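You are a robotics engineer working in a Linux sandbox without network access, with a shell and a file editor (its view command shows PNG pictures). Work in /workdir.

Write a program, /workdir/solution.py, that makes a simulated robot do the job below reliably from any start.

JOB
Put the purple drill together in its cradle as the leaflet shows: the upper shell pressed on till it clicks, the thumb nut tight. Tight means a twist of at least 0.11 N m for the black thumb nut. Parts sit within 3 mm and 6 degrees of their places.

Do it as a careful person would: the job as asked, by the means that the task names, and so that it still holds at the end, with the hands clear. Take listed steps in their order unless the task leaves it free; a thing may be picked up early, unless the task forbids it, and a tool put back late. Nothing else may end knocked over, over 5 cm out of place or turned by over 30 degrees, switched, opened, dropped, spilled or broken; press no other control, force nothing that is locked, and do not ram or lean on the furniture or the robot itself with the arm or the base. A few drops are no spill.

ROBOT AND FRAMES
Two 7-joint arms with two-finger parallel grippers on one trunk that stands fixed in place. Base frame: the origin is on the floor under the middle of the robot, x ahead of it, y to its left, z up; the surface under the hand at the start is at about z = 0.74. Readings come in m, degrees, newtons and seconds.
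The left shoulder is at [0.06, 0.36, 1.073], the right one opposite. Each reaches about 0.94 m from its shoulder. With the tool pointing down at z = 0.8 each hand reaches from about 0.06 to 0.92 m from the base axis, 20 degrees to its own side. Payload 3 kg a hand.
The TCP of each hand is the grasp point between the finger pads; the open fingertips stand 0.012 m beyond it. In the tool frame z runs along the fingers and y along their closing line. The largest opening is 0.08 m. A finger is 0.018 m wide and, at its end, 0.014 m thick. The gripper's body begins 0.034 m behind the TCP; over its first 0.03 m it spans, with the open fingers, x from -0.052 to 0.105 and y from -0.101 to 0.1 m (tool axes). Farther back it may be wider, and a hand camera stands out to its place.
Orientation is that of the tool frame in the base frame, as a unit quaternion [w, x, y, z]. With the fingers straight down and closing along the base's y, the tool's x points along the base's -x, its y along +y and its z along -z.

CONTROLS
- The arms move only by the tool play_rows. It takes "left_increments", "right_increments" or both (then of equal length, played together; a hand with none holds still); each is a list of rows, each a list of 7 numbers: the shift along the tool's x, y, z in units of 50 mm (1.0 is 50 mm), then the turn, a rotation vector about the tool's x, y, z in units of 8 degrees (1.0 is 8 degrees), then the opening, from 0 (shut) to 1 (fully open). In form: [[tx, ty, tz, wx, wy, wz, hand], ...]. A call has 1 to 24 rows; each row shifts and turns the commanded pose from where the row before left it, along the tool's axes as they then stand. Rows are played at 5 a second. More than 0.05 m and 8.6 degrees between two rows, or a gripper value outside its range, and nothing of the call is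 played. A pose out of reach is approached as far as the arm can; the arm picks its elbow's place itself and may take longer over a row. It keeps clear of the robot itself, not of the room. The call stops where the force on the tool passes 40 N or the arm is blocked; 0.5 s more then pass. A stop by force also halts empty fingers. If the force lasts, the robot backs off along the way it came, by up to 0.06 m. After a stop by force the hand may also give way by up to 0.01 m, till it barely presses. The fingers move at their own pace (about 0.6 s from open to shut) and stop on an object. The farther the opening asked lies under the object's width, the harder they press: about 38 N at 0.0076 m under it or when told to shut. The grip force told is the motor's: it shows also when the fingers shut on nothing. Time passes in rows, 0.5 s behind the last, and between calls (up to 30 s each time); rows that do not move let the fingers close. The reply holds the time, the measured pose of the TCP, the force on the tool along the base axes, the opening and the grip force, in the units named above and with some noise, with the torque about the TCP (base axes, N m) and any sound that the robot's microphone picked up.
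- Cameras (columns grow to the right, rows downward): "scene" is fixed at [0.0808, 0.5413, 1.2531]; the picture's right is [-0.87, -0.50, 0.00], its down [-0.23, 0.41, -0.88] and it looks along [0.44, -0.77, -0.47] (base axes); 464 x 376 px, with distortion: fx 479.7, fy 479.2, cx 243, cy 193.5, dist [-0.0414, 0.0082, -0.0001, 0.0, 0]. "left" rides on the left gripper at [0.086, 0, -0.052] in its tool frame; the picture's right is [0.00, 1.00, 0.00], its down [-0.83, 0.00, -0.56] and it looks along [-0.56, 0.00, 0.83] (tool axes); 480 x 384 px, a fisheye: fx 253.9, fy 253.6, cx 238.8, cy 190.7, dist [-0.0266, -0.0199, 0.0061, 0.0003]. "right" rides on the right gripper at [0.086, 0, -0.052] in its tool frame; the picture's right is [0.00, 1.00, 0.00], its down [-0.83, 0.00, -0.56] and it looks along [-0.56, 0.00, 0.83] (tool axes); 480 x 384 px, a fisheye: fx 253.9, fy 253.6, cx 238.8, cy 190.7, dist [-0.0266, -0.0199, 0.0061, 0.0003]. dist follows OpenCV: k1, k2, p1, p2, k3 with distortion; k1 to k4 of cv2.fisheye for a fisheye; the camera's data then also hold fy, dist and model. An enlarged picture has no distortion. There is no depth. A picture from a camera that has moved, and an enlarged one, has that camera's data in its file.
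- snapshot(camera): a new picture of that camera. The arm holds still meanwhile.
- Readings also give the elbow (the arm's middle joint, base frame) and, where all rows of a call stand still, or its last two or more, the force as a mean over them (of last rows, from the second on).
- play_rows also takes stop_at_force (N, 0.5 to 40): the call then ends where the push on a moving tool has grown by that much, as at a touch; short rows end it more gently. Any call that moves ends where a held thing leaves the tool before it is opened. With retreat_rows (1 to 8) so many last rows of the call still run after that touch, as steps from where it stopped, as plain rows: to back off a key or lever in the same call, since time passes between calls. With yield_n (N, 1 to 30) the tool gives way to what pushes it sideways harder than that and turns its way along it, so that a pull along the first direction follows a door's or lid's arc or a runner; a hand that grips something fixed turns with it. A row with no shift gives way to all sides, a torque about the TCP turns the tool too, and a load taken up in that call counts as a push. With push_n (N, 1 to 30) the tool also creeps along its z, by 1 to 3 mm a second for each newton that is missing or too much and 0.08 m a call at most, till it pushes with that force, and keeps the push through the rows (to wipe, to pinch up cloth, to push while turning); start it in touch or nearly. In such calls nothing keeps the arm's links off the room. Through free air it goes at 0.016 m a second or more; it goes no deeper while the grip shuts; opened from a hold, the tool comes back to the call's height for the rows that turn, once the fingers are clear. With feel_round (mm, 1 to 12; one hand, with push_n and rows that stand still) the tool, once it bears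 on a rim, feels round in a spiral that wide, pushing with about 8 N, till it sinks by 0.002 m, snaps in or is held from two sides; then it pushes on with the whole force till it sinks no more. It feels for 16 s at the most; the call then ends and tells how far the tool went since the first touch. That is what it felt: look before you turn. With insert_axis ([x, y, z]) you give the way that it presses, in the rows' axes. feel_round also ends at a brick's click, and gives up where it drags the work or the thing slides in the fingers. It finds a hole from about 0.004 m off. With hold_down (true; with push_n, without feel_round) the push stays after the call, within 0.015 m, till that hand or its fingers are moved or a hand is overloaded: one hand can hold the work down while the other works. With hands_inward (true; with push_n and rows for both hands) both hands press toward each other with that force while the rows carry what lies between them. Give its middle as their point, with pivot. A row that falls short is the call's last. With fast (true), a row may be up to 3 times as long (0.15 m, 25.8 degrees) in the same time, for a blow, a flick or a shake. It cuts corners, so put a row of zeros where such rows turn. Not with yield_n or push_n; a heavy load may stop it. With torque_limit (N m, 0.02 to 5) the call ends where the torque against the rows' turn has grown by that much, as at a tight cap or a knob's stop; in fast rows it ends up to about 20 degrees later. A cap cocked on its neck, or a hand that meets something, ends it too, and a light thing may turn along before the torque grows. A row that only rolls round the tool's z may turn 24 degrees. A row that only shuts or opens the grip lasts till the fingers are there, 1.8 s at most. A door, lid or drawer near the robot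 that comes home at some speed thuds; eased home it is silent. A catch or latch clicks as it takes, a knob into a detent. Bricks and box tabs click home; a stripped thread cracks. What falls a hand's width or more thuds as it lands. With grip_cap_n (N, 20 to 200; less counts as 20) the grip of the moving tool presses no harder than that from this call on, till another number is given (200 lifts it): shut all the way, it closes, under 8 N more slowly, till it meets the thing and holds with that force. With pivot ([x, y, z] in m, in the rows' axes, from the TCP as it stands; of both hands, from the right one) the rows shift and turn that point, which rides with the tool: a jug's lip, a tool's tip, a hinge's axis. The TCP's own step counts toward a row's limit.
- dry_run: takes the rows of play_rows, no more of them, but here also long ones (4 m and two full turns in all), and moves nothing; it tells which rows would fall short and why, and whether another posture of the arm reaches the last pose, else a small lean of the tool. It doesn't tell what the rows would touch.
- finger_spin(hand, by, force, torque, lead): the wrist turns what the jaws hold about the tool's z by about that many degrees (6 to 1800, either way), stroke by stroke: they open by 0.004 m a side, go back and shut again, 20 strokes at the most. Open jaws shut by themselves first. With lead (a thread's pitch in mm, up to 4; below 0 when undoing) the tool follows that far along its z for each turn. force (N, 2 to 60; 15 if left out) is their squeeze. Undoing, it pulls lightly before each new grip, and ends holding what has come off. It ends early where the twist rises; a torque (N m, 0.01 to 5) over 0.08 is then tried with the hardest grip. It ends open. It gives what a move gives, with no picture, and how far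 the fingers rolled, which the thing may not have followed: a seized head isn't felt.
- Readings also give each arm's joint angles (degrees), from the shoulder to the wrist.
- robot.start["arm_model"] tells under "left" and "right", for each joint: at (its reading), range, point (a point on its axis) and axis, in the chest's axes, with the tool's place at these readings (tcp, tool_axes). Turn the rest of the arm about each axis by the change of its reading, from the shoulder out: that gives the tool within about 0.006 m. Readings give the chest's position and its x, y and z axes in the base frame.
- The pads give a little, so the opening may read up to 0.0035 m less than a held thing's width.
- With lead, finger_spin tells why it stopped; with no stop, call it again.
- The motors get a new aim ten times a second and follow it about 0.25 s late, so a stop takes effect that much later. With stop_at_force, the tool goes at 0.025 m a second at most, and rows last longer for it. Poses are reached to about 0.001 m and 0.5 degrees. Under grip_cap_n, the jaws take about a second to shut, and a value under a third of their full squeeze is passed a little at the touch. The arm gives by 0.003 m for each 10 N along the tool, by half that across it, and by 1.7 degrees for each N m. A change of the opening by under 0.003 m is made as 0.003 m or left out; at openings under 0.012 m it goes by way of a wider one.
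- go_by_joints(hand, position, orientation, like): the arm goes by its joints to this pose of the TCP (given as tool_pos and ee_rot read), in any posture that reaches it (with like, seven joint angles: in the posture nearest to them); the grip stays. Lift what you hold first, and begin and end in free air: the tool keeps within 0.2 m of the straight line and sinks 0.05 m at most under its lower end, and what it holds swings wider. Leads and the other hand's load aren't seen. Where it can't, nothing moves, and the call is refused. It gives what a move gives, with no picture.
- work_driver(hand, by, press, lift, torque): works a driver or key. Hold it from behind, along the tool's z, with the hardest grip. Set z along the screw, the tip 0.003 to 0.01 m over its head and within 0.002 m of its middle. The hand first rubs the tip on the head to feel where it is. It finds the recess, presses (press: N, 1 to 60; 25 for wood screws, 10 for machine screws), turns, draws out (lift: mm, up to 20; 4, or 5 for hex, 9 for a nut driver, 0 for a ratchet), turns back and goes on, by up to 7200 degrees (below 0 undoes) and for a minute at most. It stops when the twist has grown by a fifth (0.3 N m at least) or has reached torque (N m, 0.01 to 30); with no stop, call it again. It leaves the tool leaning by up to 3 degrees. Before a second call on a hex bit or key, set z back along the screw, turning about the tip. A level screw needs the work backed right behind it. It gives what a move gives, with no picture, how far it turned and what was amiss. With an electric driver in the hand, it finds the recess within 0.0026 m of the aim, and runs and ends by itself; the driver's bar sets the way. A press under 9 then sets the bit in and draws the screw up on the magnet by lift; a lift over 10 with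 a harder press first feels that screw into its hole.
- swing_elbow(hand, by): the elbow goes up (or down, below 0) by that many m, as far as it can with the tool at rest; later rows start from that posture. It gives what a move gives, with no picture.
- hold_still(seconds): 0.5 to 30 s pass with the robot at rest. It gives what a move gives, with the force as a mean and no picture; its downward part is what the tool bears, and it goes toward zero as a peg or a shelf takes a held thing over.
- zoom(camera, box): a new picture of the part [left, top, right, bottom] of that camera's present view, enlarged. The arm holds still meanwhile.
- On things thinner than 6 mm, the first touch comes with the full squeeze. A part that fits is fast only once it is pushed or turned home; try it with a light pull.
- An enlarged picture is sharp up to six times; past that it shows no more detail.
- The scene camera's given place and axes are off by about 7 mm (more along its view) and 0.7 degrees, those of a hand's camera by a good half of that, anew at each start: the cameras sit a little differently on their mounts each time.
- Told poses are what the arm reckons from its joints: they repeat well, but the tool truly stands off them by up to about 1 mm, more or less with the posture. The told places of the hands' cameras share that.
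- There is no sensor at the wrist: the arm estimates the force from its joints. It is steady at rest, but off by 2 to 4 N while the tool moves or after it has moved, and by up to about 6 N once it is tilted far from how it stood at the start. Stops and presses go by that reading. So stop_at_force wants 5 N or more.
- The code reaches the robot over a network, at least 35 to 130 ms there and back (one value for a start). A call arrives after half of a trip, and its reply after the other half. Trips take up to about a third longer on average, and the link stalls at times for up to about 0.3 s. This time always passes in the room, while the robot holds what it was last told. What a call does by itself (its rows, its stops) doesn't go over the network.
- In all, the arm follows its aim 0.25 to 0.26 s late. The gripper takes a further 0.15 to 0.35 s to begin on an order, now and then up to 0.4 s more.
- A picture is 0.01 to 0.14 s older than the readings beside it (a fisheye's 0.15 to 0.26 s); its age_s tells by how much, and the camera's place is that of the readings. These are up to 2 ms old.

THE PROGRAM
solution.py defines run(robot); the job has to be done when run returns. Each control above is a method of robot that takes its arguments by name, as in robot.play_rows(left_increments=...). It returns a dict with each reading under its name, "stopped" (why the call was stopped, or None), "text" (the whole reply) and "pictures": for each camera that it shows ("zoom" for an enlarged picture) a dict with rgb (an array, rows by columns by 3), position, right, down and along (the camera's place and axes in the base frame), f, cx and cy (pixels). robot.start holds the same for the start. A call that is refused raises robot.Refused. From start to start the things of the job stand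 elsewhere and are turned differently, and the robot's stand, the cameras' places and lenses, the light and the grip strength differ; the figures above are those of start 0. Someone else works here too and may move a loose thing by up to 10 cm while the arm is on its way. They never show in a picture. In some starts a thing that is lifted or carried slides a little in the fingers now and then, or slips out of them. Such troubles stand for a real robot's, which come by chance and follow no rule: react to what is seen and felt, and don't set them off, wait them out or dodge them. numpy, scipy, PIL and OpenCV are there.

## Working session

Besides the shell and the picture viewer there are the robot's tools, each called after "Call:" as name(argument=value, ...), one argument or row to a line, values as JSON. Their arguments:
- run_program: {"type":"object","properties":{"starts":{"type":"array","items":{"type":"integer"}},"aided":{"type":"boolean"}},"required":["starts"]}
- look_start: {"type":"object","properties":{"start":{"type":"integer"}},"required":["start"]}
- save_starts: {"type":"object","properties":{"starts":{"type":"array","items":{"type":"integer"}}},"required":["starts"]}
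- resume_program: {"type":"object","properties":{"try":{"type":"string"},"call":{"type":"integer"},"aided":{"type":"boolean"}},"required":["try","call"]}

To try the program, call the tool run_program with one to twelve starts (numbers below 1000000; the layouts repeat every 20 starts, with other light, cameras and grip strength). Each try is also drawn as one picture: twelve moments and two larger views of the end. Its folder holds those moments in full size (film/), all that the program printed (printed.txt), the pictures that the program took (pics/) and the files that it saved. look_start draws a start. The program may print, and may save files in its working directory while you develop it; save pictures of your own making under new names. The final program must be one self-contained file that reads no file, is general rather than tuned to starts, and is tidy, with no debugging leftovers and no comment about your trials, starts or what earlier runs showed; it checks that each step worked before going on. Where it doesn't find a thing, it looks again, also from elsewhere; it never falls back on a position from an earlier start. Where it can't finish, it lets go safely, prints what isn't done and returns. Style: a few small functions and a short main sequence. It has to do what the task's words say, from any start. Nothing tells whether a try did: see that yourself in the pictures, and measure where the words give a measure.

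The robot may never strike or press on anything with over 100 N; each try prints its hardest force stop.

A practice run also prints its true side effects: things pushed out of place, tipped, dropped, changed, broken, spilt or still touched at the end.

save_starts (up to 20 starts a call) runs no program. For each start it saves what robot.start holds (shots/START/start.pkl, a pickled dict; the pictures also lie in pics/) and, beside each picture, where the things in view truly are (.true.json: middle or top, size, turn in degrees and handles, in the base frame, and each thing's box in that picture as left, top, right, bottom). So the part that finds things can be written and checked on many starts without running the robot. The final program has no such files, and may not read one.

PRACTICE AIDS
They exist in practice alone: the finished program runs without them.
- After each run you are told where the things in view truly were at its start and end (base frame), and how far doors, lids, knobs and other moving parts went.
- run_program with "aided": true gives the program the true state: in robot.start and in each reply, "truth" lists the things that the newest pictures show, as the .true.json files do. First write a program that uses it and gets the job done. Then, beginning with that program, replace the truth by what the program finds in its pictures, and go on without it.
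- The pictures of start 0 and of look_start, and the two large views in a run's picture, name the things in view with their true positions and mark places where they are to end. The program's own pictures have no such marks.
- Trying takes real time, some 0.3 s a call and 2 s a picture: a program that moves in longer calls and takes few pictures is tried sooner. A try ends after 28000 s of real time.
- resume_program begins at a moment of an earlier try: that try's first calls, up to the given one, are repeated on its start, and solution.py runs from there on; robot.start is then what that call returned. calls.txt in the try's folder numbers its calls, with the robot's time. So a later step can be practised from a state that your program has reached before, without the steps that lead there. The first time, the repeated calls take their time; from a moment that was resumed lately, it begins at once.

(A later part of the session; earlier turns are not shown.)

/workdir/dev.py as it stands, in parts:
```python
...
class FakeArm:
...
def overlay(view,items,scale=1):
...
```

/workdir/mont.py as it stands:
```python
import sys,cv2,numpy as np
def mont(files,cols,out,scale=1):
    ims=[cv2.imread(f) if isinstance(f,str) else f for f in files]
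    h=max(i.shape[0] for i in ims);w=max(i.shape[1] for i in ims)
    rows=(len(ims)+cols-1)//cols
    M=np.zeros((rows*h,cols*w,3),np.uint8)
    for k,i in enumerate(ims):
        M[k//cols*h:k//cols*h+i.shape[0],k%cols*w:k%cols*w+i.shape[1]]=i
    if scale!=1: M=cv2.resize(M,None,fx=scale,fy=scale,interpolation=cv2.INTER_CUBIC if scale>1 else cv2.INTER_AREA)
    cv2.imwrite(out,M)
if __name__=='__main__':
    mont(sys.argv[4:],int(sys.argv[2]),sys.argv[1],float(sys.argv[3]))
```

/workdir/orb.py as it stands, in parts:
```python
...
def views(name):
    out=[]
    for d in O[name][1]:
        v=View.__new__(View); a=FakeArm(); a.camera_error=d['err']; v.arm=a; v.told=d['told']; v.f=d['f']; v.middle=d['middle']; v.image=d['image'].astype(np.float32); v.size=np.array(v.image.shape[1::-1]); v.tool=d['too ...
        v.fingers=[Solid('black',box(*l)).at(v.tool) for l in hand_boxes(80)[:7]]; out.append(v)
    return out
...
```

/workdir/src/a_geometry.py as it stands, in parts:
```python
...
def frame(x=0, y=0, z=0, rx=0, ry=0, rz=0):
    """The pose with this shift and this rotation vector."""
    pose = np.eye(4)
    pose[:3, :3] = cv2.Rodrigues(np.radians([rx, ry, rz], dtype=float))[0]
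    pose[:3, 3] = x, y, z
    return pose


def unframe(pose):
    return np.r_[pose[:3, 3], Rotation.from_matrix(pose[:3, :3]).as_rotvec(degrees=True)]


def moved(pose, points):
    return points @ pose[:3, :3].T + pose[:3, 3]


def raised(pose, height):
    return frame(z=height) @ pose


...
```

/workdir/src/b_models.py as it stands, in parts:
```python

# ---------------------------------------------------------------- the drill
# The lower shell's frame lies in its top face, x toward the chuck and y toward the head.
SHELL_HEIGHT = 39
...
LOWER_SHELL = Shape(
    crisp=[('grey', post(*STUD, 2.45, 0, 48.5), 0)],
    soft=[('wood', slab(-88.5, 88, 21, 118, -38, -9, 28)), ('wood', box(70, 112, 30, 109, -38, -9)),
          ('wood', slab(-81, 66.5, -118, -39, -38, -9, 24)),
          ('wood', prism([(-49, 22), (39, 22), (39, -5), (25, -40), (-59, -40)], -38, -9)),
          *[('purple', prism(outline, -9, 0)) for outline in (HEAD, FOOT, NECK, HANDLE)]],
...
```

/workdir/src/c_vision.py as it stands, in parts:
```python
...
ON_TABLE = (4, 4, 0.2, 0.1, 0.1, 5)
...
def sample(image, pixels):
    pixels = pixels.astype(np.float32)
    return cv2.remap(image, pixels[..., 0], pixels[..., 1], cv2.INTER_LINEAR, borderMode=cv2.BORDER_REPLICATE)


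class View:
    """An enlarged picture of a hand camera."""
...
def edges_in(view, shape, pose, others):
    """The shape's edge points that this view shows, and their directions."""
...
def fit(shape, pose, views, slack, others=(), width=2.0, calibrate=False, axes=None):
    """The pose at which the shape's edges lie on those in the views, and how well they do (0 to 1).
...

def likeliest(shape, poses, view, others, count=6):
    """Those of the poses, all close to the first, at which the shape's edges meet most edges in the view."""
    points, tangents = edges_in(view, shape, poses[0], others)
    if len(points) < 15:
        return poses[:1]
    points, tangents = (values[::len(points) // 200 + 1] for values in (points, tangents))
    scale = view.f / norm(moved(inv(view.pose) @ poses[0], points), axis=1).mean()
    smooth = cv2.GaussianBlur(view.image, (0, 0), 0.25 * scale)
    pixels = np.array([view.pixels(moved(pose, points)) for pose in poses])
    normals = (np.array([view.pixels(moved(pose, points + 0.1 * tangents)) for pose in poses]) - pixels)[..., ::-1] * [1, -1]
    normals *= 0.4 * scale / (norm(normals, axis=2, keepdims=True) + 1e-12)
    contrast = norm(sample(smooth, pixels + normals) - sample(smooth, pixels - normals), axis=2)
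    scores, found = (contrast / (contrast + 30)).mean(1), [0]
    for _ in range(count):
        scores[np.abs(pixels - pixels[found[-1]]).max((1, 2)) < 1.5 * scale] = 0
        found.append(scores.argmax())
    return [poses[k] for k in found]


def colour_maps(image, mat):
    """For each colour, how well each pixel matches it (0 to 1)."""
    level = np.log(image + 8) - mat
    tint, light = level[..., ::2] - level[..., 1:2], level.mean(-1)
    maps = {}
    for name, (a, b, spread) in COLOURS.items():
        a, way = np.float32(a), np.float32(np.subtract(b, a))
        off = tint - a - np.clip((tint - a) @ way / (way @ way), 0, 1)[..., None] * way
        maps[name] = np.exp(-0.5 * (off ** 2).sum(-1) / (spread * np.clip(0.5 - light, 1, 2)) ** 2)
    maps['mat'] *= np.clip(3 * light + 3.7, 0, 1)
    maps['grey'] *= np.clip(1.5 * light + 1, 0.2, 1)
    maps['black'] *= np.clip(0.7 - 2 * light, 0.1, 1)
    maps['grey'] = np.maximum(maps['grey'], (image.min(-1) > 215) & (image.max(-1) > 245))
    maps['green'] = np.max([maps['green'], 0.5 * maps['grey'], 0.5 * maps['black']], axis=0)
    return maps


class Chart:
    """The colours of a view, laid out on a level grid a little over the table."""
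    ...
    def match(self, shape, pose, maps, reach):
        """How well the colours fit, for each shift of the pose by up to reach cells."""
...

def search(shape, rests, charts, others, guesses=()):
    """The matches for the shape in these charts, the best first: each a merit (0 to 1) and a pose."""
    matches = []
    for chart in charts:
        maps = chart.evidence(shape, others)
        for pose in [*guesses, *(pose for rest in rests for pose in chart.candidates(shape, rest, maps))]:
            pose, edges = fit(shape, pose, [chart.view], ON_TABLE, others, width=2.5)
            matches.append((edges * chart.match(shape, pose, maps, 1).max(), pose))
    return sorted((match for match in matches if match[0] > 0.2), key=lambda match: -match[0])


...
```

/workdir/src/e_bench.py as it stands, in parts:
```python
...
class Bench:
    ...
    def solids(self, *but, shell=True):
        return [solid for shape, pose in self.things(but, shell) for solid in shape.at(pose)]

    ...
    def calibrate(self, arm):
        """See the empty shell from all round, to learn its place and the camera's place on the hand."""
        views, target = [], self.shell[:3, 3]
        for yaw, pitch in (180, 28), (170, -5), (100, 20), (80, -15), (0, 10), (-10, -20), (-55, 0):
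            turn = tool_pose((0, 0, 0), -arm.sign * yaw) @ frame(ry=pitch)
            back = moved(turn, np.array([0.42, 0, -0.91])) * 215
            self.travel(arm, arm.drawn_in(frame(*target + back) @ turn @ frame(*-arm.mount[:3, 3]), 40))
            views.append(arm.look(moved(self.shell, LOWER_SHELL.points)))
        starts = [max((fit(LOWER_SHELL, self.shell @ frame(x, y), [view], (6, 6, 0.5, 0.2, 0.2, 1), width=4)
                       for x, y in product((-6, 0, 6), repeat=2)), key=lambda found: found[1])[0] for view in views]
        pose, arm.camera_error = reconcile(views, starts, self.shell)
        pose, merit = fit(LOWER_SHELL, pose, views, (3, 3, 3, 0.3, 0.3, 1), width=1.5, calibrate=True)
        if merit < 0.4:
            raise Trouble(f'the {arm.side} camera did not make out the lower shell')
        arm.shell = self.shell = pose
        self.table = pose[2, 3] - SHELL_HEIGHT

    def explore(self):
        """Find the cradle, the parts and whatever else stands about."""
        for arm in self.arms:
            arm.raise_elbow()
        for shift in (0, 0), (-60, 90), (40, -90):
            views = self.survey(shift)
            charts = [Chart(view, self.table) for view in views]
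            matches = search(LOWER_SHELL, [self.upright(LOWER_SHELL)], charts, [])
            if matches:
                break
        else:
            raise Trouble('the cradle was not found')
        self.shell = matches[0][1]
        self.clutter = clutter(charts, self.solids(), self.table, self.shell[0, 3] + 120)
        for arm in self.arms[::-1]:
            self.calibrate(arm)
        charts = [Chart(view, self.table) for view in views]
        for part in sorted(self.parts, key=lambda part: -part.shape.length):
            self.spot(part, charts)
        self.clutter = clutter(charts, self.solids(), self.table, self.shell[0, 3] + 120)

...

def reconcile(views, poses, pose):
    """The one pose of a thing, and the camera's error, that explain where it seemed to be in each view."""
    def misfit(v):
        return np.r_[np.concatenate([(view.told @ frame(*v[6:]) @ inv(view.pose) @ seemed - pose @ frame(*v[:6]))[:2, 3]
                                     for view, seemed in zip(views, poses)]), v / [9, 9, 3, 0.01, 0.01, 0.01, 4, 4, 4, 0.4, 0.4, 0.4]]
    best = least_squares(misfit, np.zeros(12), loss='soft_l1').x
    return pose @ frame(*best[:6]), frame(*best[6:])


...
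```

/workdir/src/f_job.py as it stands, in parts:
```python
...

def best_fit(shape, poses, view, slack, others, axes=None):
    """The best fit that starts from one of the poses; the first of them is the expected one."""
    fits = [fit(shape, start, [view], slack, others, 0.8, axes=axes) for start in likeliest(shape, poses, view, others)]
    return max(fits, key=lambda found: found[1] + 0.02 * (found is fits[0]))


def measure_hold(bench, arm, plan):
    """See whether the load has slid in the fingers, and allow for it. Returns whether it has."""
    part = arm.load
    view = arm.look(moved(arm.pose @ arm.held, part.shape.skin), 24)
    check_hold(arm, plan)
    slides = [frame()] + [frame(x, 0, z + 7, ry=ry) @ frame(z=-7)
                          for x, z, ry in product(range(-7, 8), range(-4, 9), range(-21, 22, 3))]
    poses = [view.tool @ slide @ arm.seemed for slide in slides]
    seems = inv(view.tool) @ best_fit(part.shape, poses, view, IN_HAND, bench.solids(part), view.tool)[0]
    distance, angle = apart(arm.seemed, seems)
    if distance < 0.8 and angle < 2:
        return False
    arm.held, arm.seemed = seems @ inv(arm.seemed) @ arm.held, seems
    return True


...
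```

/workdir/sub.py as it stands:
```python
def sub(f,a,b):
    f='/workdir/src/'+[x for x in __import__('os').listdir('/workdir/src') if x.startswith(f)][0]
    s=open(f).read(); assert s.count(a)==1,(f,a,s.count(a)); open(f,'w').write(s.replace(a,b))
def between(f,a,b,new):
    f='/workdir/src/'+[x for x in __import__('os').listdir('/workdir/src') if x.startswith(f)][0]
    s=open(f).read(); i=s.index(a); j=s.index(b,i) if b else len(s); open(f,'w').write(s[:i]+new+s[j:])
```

```bash
cd /workdir && cat > sm <<'EOF'
#!/usr/bin/env python
import sys,glob,re
for d in sorted(glob.glob(f'/workdir/runs/{sys.argv[1]}*'),key=lambda d:int(d.split('start')[1])):
    try: L=open(d+'/log.txt').read().split('\n')
    except OSError: print(d,'no log'); continue
    out=[]; cur=''
    for l in L:
        s=l.strip(); m=re.match(r'#(\d+)',s)
        if m: n=m.group(1)
        if s.startswith('!!') and (not out or s[:60] not in out[-1]): out.append(f'#{n} '+re.sub(r'stopped in row \d+ \(\w+ hand\): |; the commanded.*','',s)[:110])
        elif s.startswith(('LOST','FLIP','Traceback','END','NOTE')) or 'Error' in s: out.append(s[:200])
        elif s.startswith('FELL') and s[:60] not in out[-1]: out.append(re.sub(r"'name': '[^']*', |'size': [^\]]*\], |, 'foot.*",'',s))
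        elif ' SLID ' in s: out.append(s.split(']')[0]+']')
        elif s.startswith('plan') and int(s.split()[3].replace('inf','999'))>60: out.append(f'#{n} '+s.split('goal')[0])
        elif 'stop_at_force\': 7} STOP: the force' in s or 'stop_at_force\': 11} STOP: the force' in s: out.append(f'#{n} touch')
    print('==',d.split('/')[-1],' | '.join(out))
EOF
chmod +x sm; cat runs/022_start5/log.txt | cut -c1-200; ls runs/022_start5/pics | grep png | tr '\n' ' '; python mont.py tmp/a.png 4 0.6 $(ls runs/022_start5/pics/*zoom.png | tail -14)
```

```text
#43 search LOWER_SHELL [(0.35, array([669. ,  45.2, -89.2])), (0.29, array([663. ,  48.1, -89.1]))]
cal left [1.81, 1.76, -4.37, -0.09, 0.11, 0.02] [669.98, 47.54, 779.27, -0.05, 0.11, -90.28]
END 121 153s
000_left.png 000_right.png 000_scene.png 013_zoom.png 018_zoom.png 028_zoom.png 033_zoom.png 038_zoom.png 042_zoom.png 047_zoom.png 052_zoom.png 062_zoom.png 068_zoom.png 074_zoom.png 080_zoom.png 086_zoom.png 092_zoom.png 098_zoom.png 109_zoom.png 114_zoom.png 120_zoom.png 125_zoom.png 130_zoom.png 136_zoom.png 142_zoom.png 
```

View /workdir/tmp/a.png

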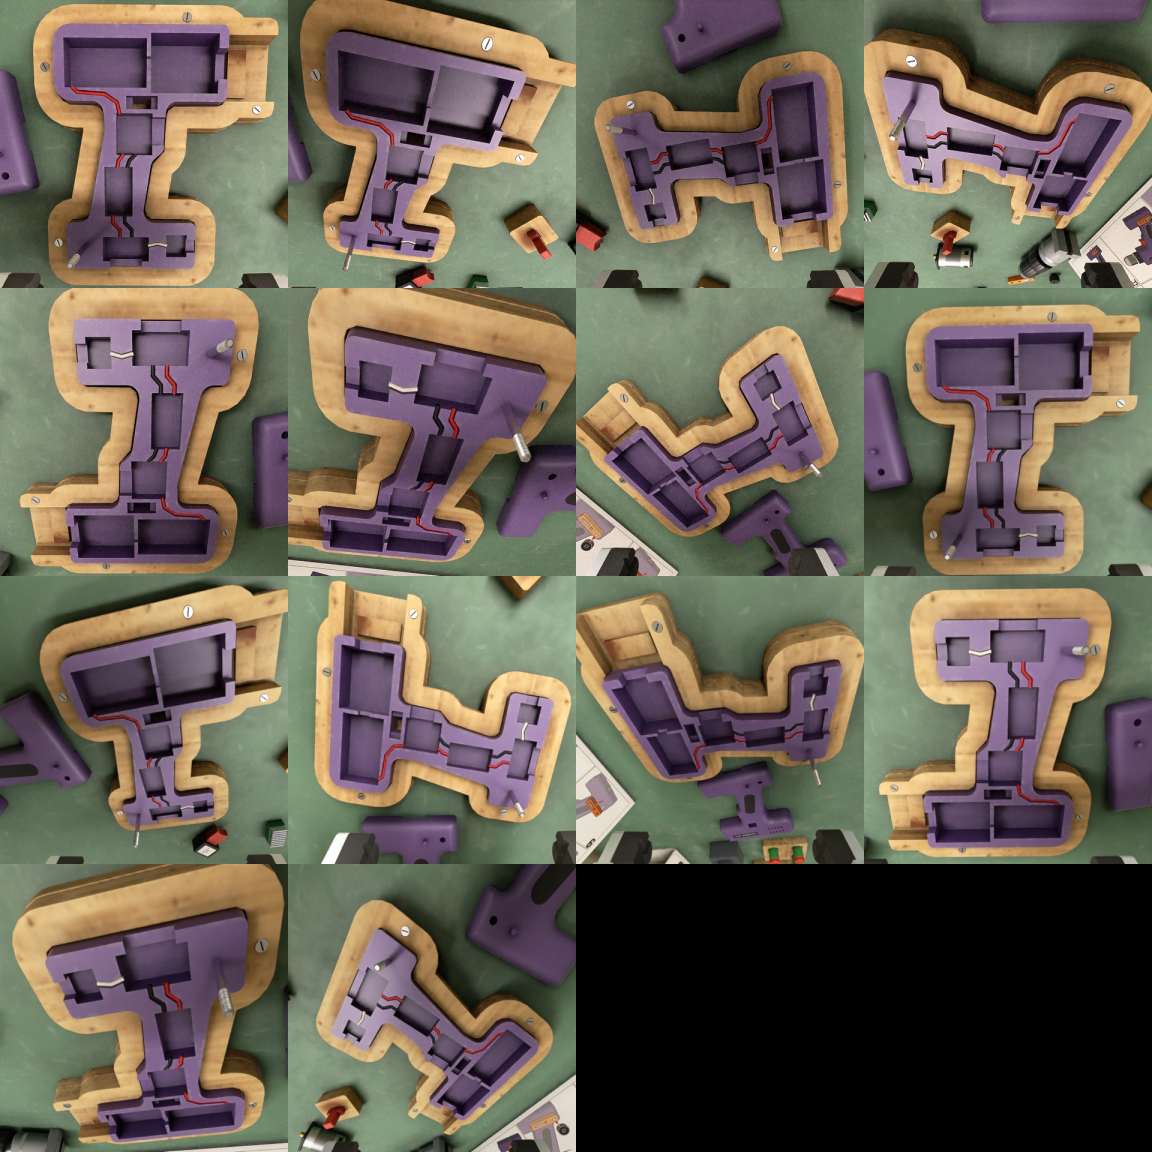

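```bash
cd /workdir && cat runs/022_start5/pics/109_zoom.json | head -c 900; echo; cat >> dev.py <<'EOF'
import json
def picture(f):
    j=json.load(open(f[:-4]+'.json')); j=j.get('camera',j) if isinstance(j.get('camera'),dict) else j
    p=dict(j); p['rgb']=cv2.imread(f)[:,:,::-1]
    if 'f' not in p: p['f']=p['fx']
    return p
EOF
cat > t13.py <<'EOF'
from dev import *
import sys
for run,guess in [('022_start5',(669,45.2,779,-89.2)),('022_start0',(620,-152,779,-90)),('022_start1',(670,47,779,-90)),('022_start3',(770,-3,779,-90))]:
  F=sorted(glob.glob(f'runs/{run}/pics/*zoom.png'),key=lambda f:int(f.split('/')[-1].split('_')[0]))[8:22]
  shell=frame(*guess[:3],rz=guess[3])
  for side,fs in (('left',F[:7]),('right',F[7:])):
    arm=FakeArm(side); views=[View(arm,picture(f)) for f in fs]
    S=[max((fit(LOWER_SHELL, shell @ frame(x, y), [view], (6, 6, 0.5, 0.2, 0.2, 1), width=4) for x, y in product((-6, 0, 6), repeat=2)), key=lambda found: found[1]) for view in views]
    pose, arm.camera_error = reconcile(views, [s[0] for s in S], shell)
    pose, merit = fit(LOWER_SHELL, pose, views, (3, 3, 3, 0.3, 0.3, 1), width=1.5, calibrate=True)
    print(run,side,[round(float(s[1]),2) for s in S],round(merit,2),unframe(arm.camera_error).round(2),unframe(pose).round(2),[round(float(fit(LOWER_SHELL,pose,[v],[.01]*6,width=.4)[1]),2) for v in views]); shell=pose
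EOF
OMP_NUM_THREADS=1 python t13.py
```

```text
{"position": [0.6586, 0.0476, 0.9934], "right": [-0.0043, -1.0, -0.0012], "down": [-0.9938, 0.0041, 0.1114], "along": [-0.1114, 0.0017, -0.9938], "f": 439.0, "cx": 240.6, "cy": 332.8, "age_s": 0.236}
022_start5 left [0.77, 0.77, 0.75, 0.83, 0.79, 0.78, 0.76] 0.81 [ 1.81  1.76 -4.37 -0.09  0.11  0.02] [ 6.6998e+02  4.7540e+01  7.7927e+02 -5.0000e-02  1.1000e-01 -9.0280e+01] [0.8, 0.8, 0.8, 0.83, 0.81, 0.8, 0.8]
022_start5 right [0.29, 0.34, 0.32, 0.4, 0.32, 0.31, 0.38] 0.22 [-5.54 -3.11 -2.91  0.57  1.16 -0.62] [ 6.6983e+02  4.5790e+01  7.8009e+02  3.0000e-02  2.0000e-01 -8.9640e+01] [0.21, 0.32, 0.17, 0.15, 0.33, 0.21, 0.12]
022_start0 left [0.67, 0.79, 0.74, 0.8, 0.77, 0.76, 0.71] 0.77 [6.25 1.48 5.01 0.12 0.06 0.2 ] [ 6.2011e+02 -1.5312e+02  7.7922e+02  2.0000e-02 -1.4000e-01 -9.0190e+01] [0.73, 0.81, 0.78, 0.8, 0.78, 0.75, 0.74]
022_start0 right [0.79, 0.83, 0.83, 0.8, 0.8, 0.8, 0.82] 0.83 [-0.14 -1.3   4.38  0.06  0.27 -0.18] [ 6.2034e+02 -1.5242e+02  7.7853e+02 -1.3000e-01 -1.1000e-01 -8.9670e+01] [0.82, 0.86, 0.84, 0.79, 0.82, 0.81, 0.86]
022_start1 left [0.76, 0.76, 0.76, 0.82, 0.8, 0.78, 0.77] 0.79 [-1.38  2.52 -0.92 -0.11  0.38  0.46] [ 6.7149e+02  4.6560e+01  7.7947e+02  1.0000e-01 -9.0000e-02 -9.0060e+01] [0.76, 0.78, 0.75, 0.82, 0.8, 0.79, 0.78]
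022_start1 right [0.79, 0.8, 0.83, 0.75, 0.81, 0.78, 0.84] 0.79 [-4.91  3.02  0.79 -0.08 -0.2   0.21] [ 6.7075e+02  4.7750e+01  7.7959e+02  2.3000e-01  1.0000e-02 -9.0420e+01] [0.78, 0.8, 0.83, 0.75, 0.79, 0.76, 0.83]
022_start3 left [0.76, 0.77, 0.75, 0.79, 0.77, 0.77, 0.77] 0.73 [ 0.57  0.88 -0.4  -0.41  0.4   0.23] [ 7.6997e+02 -3.0400e+00  7.7904e+02 -1.4000e-01  0.0000e+00 -8.9760e+01] [0.76, 0.75, 0.62, 0.73, 0.77, 0.75, 0.76]
022_start3 right [0.81, 0.83, 0.81, 0.79, 0.77, 0.79, 0.81] 0.8 [ 1.54  1.14 -1.47 -0.1   0.06  0.17] [ 7.7064e+02 -2.8300e+00  7.7857e+02 -1.0000e-01 -2.0000e-02 -8.9890e+01] [0.81, 0.82, 0.8, 0.79, 0.74, 0.79, 0.82]
```

```bash
cd /workdir && cat > t14.py <<'EOF'
from dev import *
run='022_start5'
F=sorted(glob.glob(f'runs/{run}/pics/*zoom.png'),key=lambda f:int(f.split('/')[-1].split('_')[0]))[15:22]
shell=frame(670,47.5,779.3,rz=-90.2); arm=FakeArm(); views=[View(arm,picture(f)) for f in F]
mont([overlay(v,[(LOWER_SHELL,shell)]) for v in views[:6]],3,'tmp/a.png')
for v in views:
    p,m=fit(LOWER_SHELL,shell,[v],(20,20,20,2,2,2),width=8); print(unframe(inv(shell)@p).round(1),round(m,2), (moved(inv(v.pose),p[:3,3])-moved(inv(v.pose),shell[:3,3])).round(1))
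EOF
OMP_NUM_THREADS=1 python t14.py
```

```text
[ 2.  -1.4 -2.2  6.3 -0.7  0.1] 0.3 [2.  1.1 2.4]
[-0.3 -6.6 -8.9 -0.7  0.3  1. ] 0.56 [ 0.9 -0.6 11. ]
[-1.2 -2.2 -4.2  6.6  0.9 -1.2] 0.32 [1.9 0.5 4.4]
[-10.9   1.4  -8.9   0.3  -0.2   0.8] 0.77 [ 0.5  0.5 14.1]
[ -1.1   6.8 -13.1  -0.1   0.    0.9] 0.8 [ 1.1  0.9 14.7]
[ 1.   7.6 -6.7  0.8 -1.1  0.7] 0.43 [ 0.3 -0.9 10.1]
[ 3.5  2.4 -2.4 -2.3 -0.3  0.7] 0.49 [-0.1  2.2  4.3]
```

View /workdir/tmp/a.png

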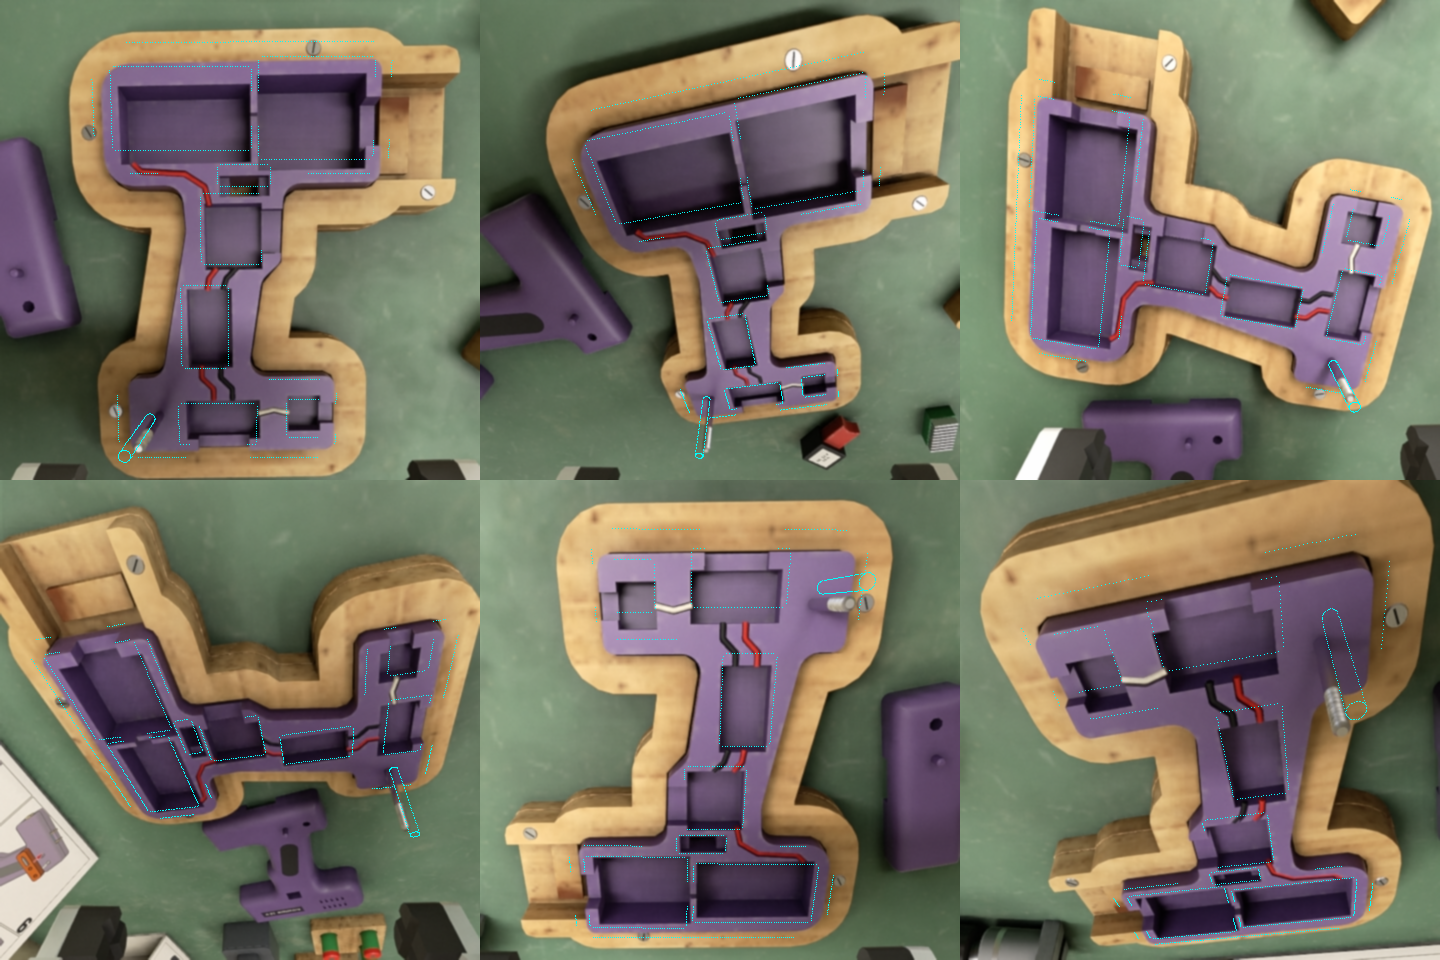

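```bash
cd /workdir && python - <<'EOF'
from sub import *
between('c',"def likeliest","def colour_maps",'''def likeliest(shape, poses, view, others, step, count=6):
    """The first of the poses, and those at which the shape's edges meet most edges in the view."""
    points, tangents = edges_in(view, shape, poses[0], others)
    if len(points) < 15:
        return poses[:1]
    points, tangents = (values[::len(points) // 200 + 1] for values in (points, tangents))
    scale = step * view.f / norm(moved(inv(view.pose) @ poses[0], points), axis=1).mean()
    smooth = cv2.GaussianBlur(view.image, (0, 0), 0.25 * scale)
    pixels, ahead = (view.pixels(np.array([moved(pose, points + k * tangents) for pose in poses])) for k in (0, 0.1))
    normals = (ahead - pixels)[..., ::-1] * [1, -1]
    normals *= 0.4 * scale / (norm(normals, axis=2, keepdims=True) + 1e-12)
    contrast = norm(sample(smooth, pixels + normals) - sample(smooth, pixels - normals), axis=2)
    scores, found = (contrast / (contrast + 30)).mean(1), [0]
    for _ in range(count):
        scores[np.abs(pixels - pixels[found[-1]]).max((1, 2)) < 1.5 * scale] = 0
        found.append(scores.argmax())
    return [poses[k] for k in found]


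def best_fit(shape, poses, view, slack, others=(), step=1, axes=None):
    """The best fit from any of the poses, which lie about step apart; the first of them is the expected one."""
    fits = [fit(shape, start, [view], slack, others, 0.8 * step, axes=axes)
            for start in likeliest(shape, poses, view, others, step)]
    return max(fits, key=lambda found: found[1] + 0.02 * (found is fits[0]))


''')
between('f',"def best_fit","def measure_hold","")
sub('f',"bench.solids(part), view.tool)[0]","bench.solids(part), axes=view.tool)[0]")
between('e',"        starts = [max((fit(LOWER","        if merit < 0.4",'''        pose, merit = calibrated(arm, views, self.shell)
''')
sub('e',"if merit < 0.4:","if merit < 0.5:")
between('e',"def reconcile","# ------",'''def calibrated(arm, views, pose):
    """Correct the camera's place on the hand by its views of the lower shell. Returns the shell's pose and the merit."""
    shifts = sorted(product(range(-18, 19, 2), range(-18, 19, 2), range(-24, 25, 4)), key=norm)
    seemed = [best_fit(LOWER_SHELL, [frame(*view.pose[:3, :3] @ shift) @ pose for shift in shifts], view,
                       (8, 8, 8, 0.5, 0.5, 1.5), step=2.5)[0] for view in views]

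    def misfit(v):
        gaps = [(view.told @ frame(*v[6:]) @ inv(view.pose) @ seen - pose @ frame(*v[:6]))[:3, 3]
                for view, seen in zip(views, seemed)]
        return np.r_[np.ravel(gaps), v / [9, 9, 3, 0.01, 0.01, 0.01, 4, 4, 8, 0.4, 0.4, 0.4]]

    best = least_squares(misfit, np.zeros(12), loss='soft_l1').x
    arm.camera_error = frame(*best[6:])
    return fit(LOWER_SHELL, pose @ frame(*best[:6]), views, (3, 3, 3, 0.3, 0.3, 1), width=2, calibrate=True)


''')
sub('c',"def search(shape, rests, charts, others, guesses=()):","def search(shape, rests, charts, others, guesses=(), slack=ON_TABLE):")
sub('c',"[chart.view], ON_TABLE, others, width=2.5)","[chart.view], slack, others, width=2.5)")
sub('e',"charts, [])","charts, [], slack=(6, 6, 8, 0.3, 0.3, 5))")
sub('e',"self.shell = matches[0][1]\n","self.shell = raised(matches[0][1], self.table + SHELL_HEIGHT - matches[0][1][2, 3])\n")
EOF
cat > t13.py <<'EOF'
from dev import *
import sys
for run in sys.argv[1:]:
  F=sorted(glob.glob(f'runs/{run}/pics/*zoom.png'),key=lambda f:int(f.split('/')[-1].split('_')[0]))[:22]
  for extra in [(0,0,0),(5,-5,-8),(-4,6,10)]:
    A=dict(left=FakeArm('left'),right=FakeArm('right')); t0=time.time()
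    def V(side,f):
        v=View(A[side],picture(f)); v.told=v.told@frame(*extra); return v
    charts=[Chart(V('left' if i<2 else 'right',f),740) for i,f in enumerate(F[:8])]
    M=search(LOWER_SHELL,[frame(z=778)],charts,[],slack=(6, 6, 8, 0.3, 0.3, 5)); shell=raised(M[0][1],779-M[0][1][2,3])
    print(run,extra,[round(float(m[0]),2) for m in M[:3]],unframe(M[0][1]).round(1).tolist())
    for side,fs in (('left',F[8:15]),('right',F[15:])):
      shell,merit=calibrated(A[side],[V(side,f) for f in fs],shell)
      print('    ',side,round(merit,2),(unframe(A[side].camera_error)+[*extra,0,0,0]).round(2).tolist(),unframe(shell).round(1).tolist(),round(time.time()-t0))
EOF
export OMP_NUM_THREADS=1; python t13.py 022_start5 > tmp/o1 & python t13.py 022_start0 > tmp/o2; wait; cat tmp/o1 tmp/o2
```

```text
022_start5 (0, 0, 0) [0.56, 0.39] [667.1, 45.3, 765.4, -0.0, 0.0, -89.4]
     left 0.81 [1.82, 1.76, -4.37, -0.09, 0.11, 0.02] [670.0, 47.5, 779.3, -0.1, 0.1, -90.3] 7
     right 0.8 [-0.63, -1.3, -13.79, -0.12, -0.18, 0.52] [670.5, 47.5, 778.8, -0.1, 0.0, -89.9] 11
022_start5 (5, -5, -8) [0.56, 0.39, 0.38] [673.7, 40.3, 772.1, -0.0, 0.0, -89.4]
     left 0.81 [1.85, 1.75, -4.37, -0.09, 0.1, 0.03] [670.0, 47.5, 779.3, -0.1, 0.1, -90.3] 7
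     right 0.8 [-0.63, -1.32, -13.78, -0.12, -0.18, 0.53] [670.5, 47.5, 778.8, -0.1, 0.0, -89.9] 13
022_start5 (-4, 6, 10) [0.4, 0.35] [658.1, 52.6, 759.2, -0.1, -0.0, -89.3]
     left 0.81 [1.8, 1.77, -4.37, -0.09, 0.12, 0.02] [670.0, 47.5, 779.3, -0.1, 0.1, -90.3] 8
     right 0.8 [-0.65, -1.29, -13.79, -0.12, -0.18, 0.52] [670.5, 47.5, 778.8, -0.1, 0.1, -89.9] 12
022_start0 (0, 0, 0) [0.56, 0.51, 0.44] [619.7, -151.5, 782.8, 0.0, -0.0, -89.9]
     left 0.77 [6.25, 1.48, 5.01, 0.12, 0.06, 0.2] [620.1, -153.1, 779.2, 0.0, -0.1, -90.2] 9
     right 0.83 [-0.14, -1.3, 4.38, 0.06, 0.27, -0.18] [620.3, -152.4, 778.5, -0.1, -0.1, -89.7] 13
022_start0 (5, -5, -8) [0.57, 0.3, 0.29] [626.2, -156.5, 789.4, 0.0, 0.0, -90.0]
     left 0.77 [6.26, 1.47, 5.01, 0.12, 0.06, 0.2] [620.1, -153.1, 779.2, 0.0, -0.1, -90.2] 9
     right 0.83 [-0.12, -1.32, 4.38, 0.06, 0.27, -0.17] [620.3, -152.4, 778.5, -0.1, -0.1, -89.7] 14
022_start0 (-4, 6, 10) [0.56, 0.51, 0.43] [611.8, -147.6, 774.5, 0.0, -0.0, -89.9]
     left 0.77 [6.25, 1.49, 5.01, 0.12, 0.06, 0.2] [620.1, -153.1, 779.2, 0.0, -0.1, -90.2] 7
     right 0.83 [-0.15, -1.3, 4.38, 0.07, 0.28, -0.18] [620.3, -152.4, 778.5, -0.1, -0.1, -89.7] 12
```

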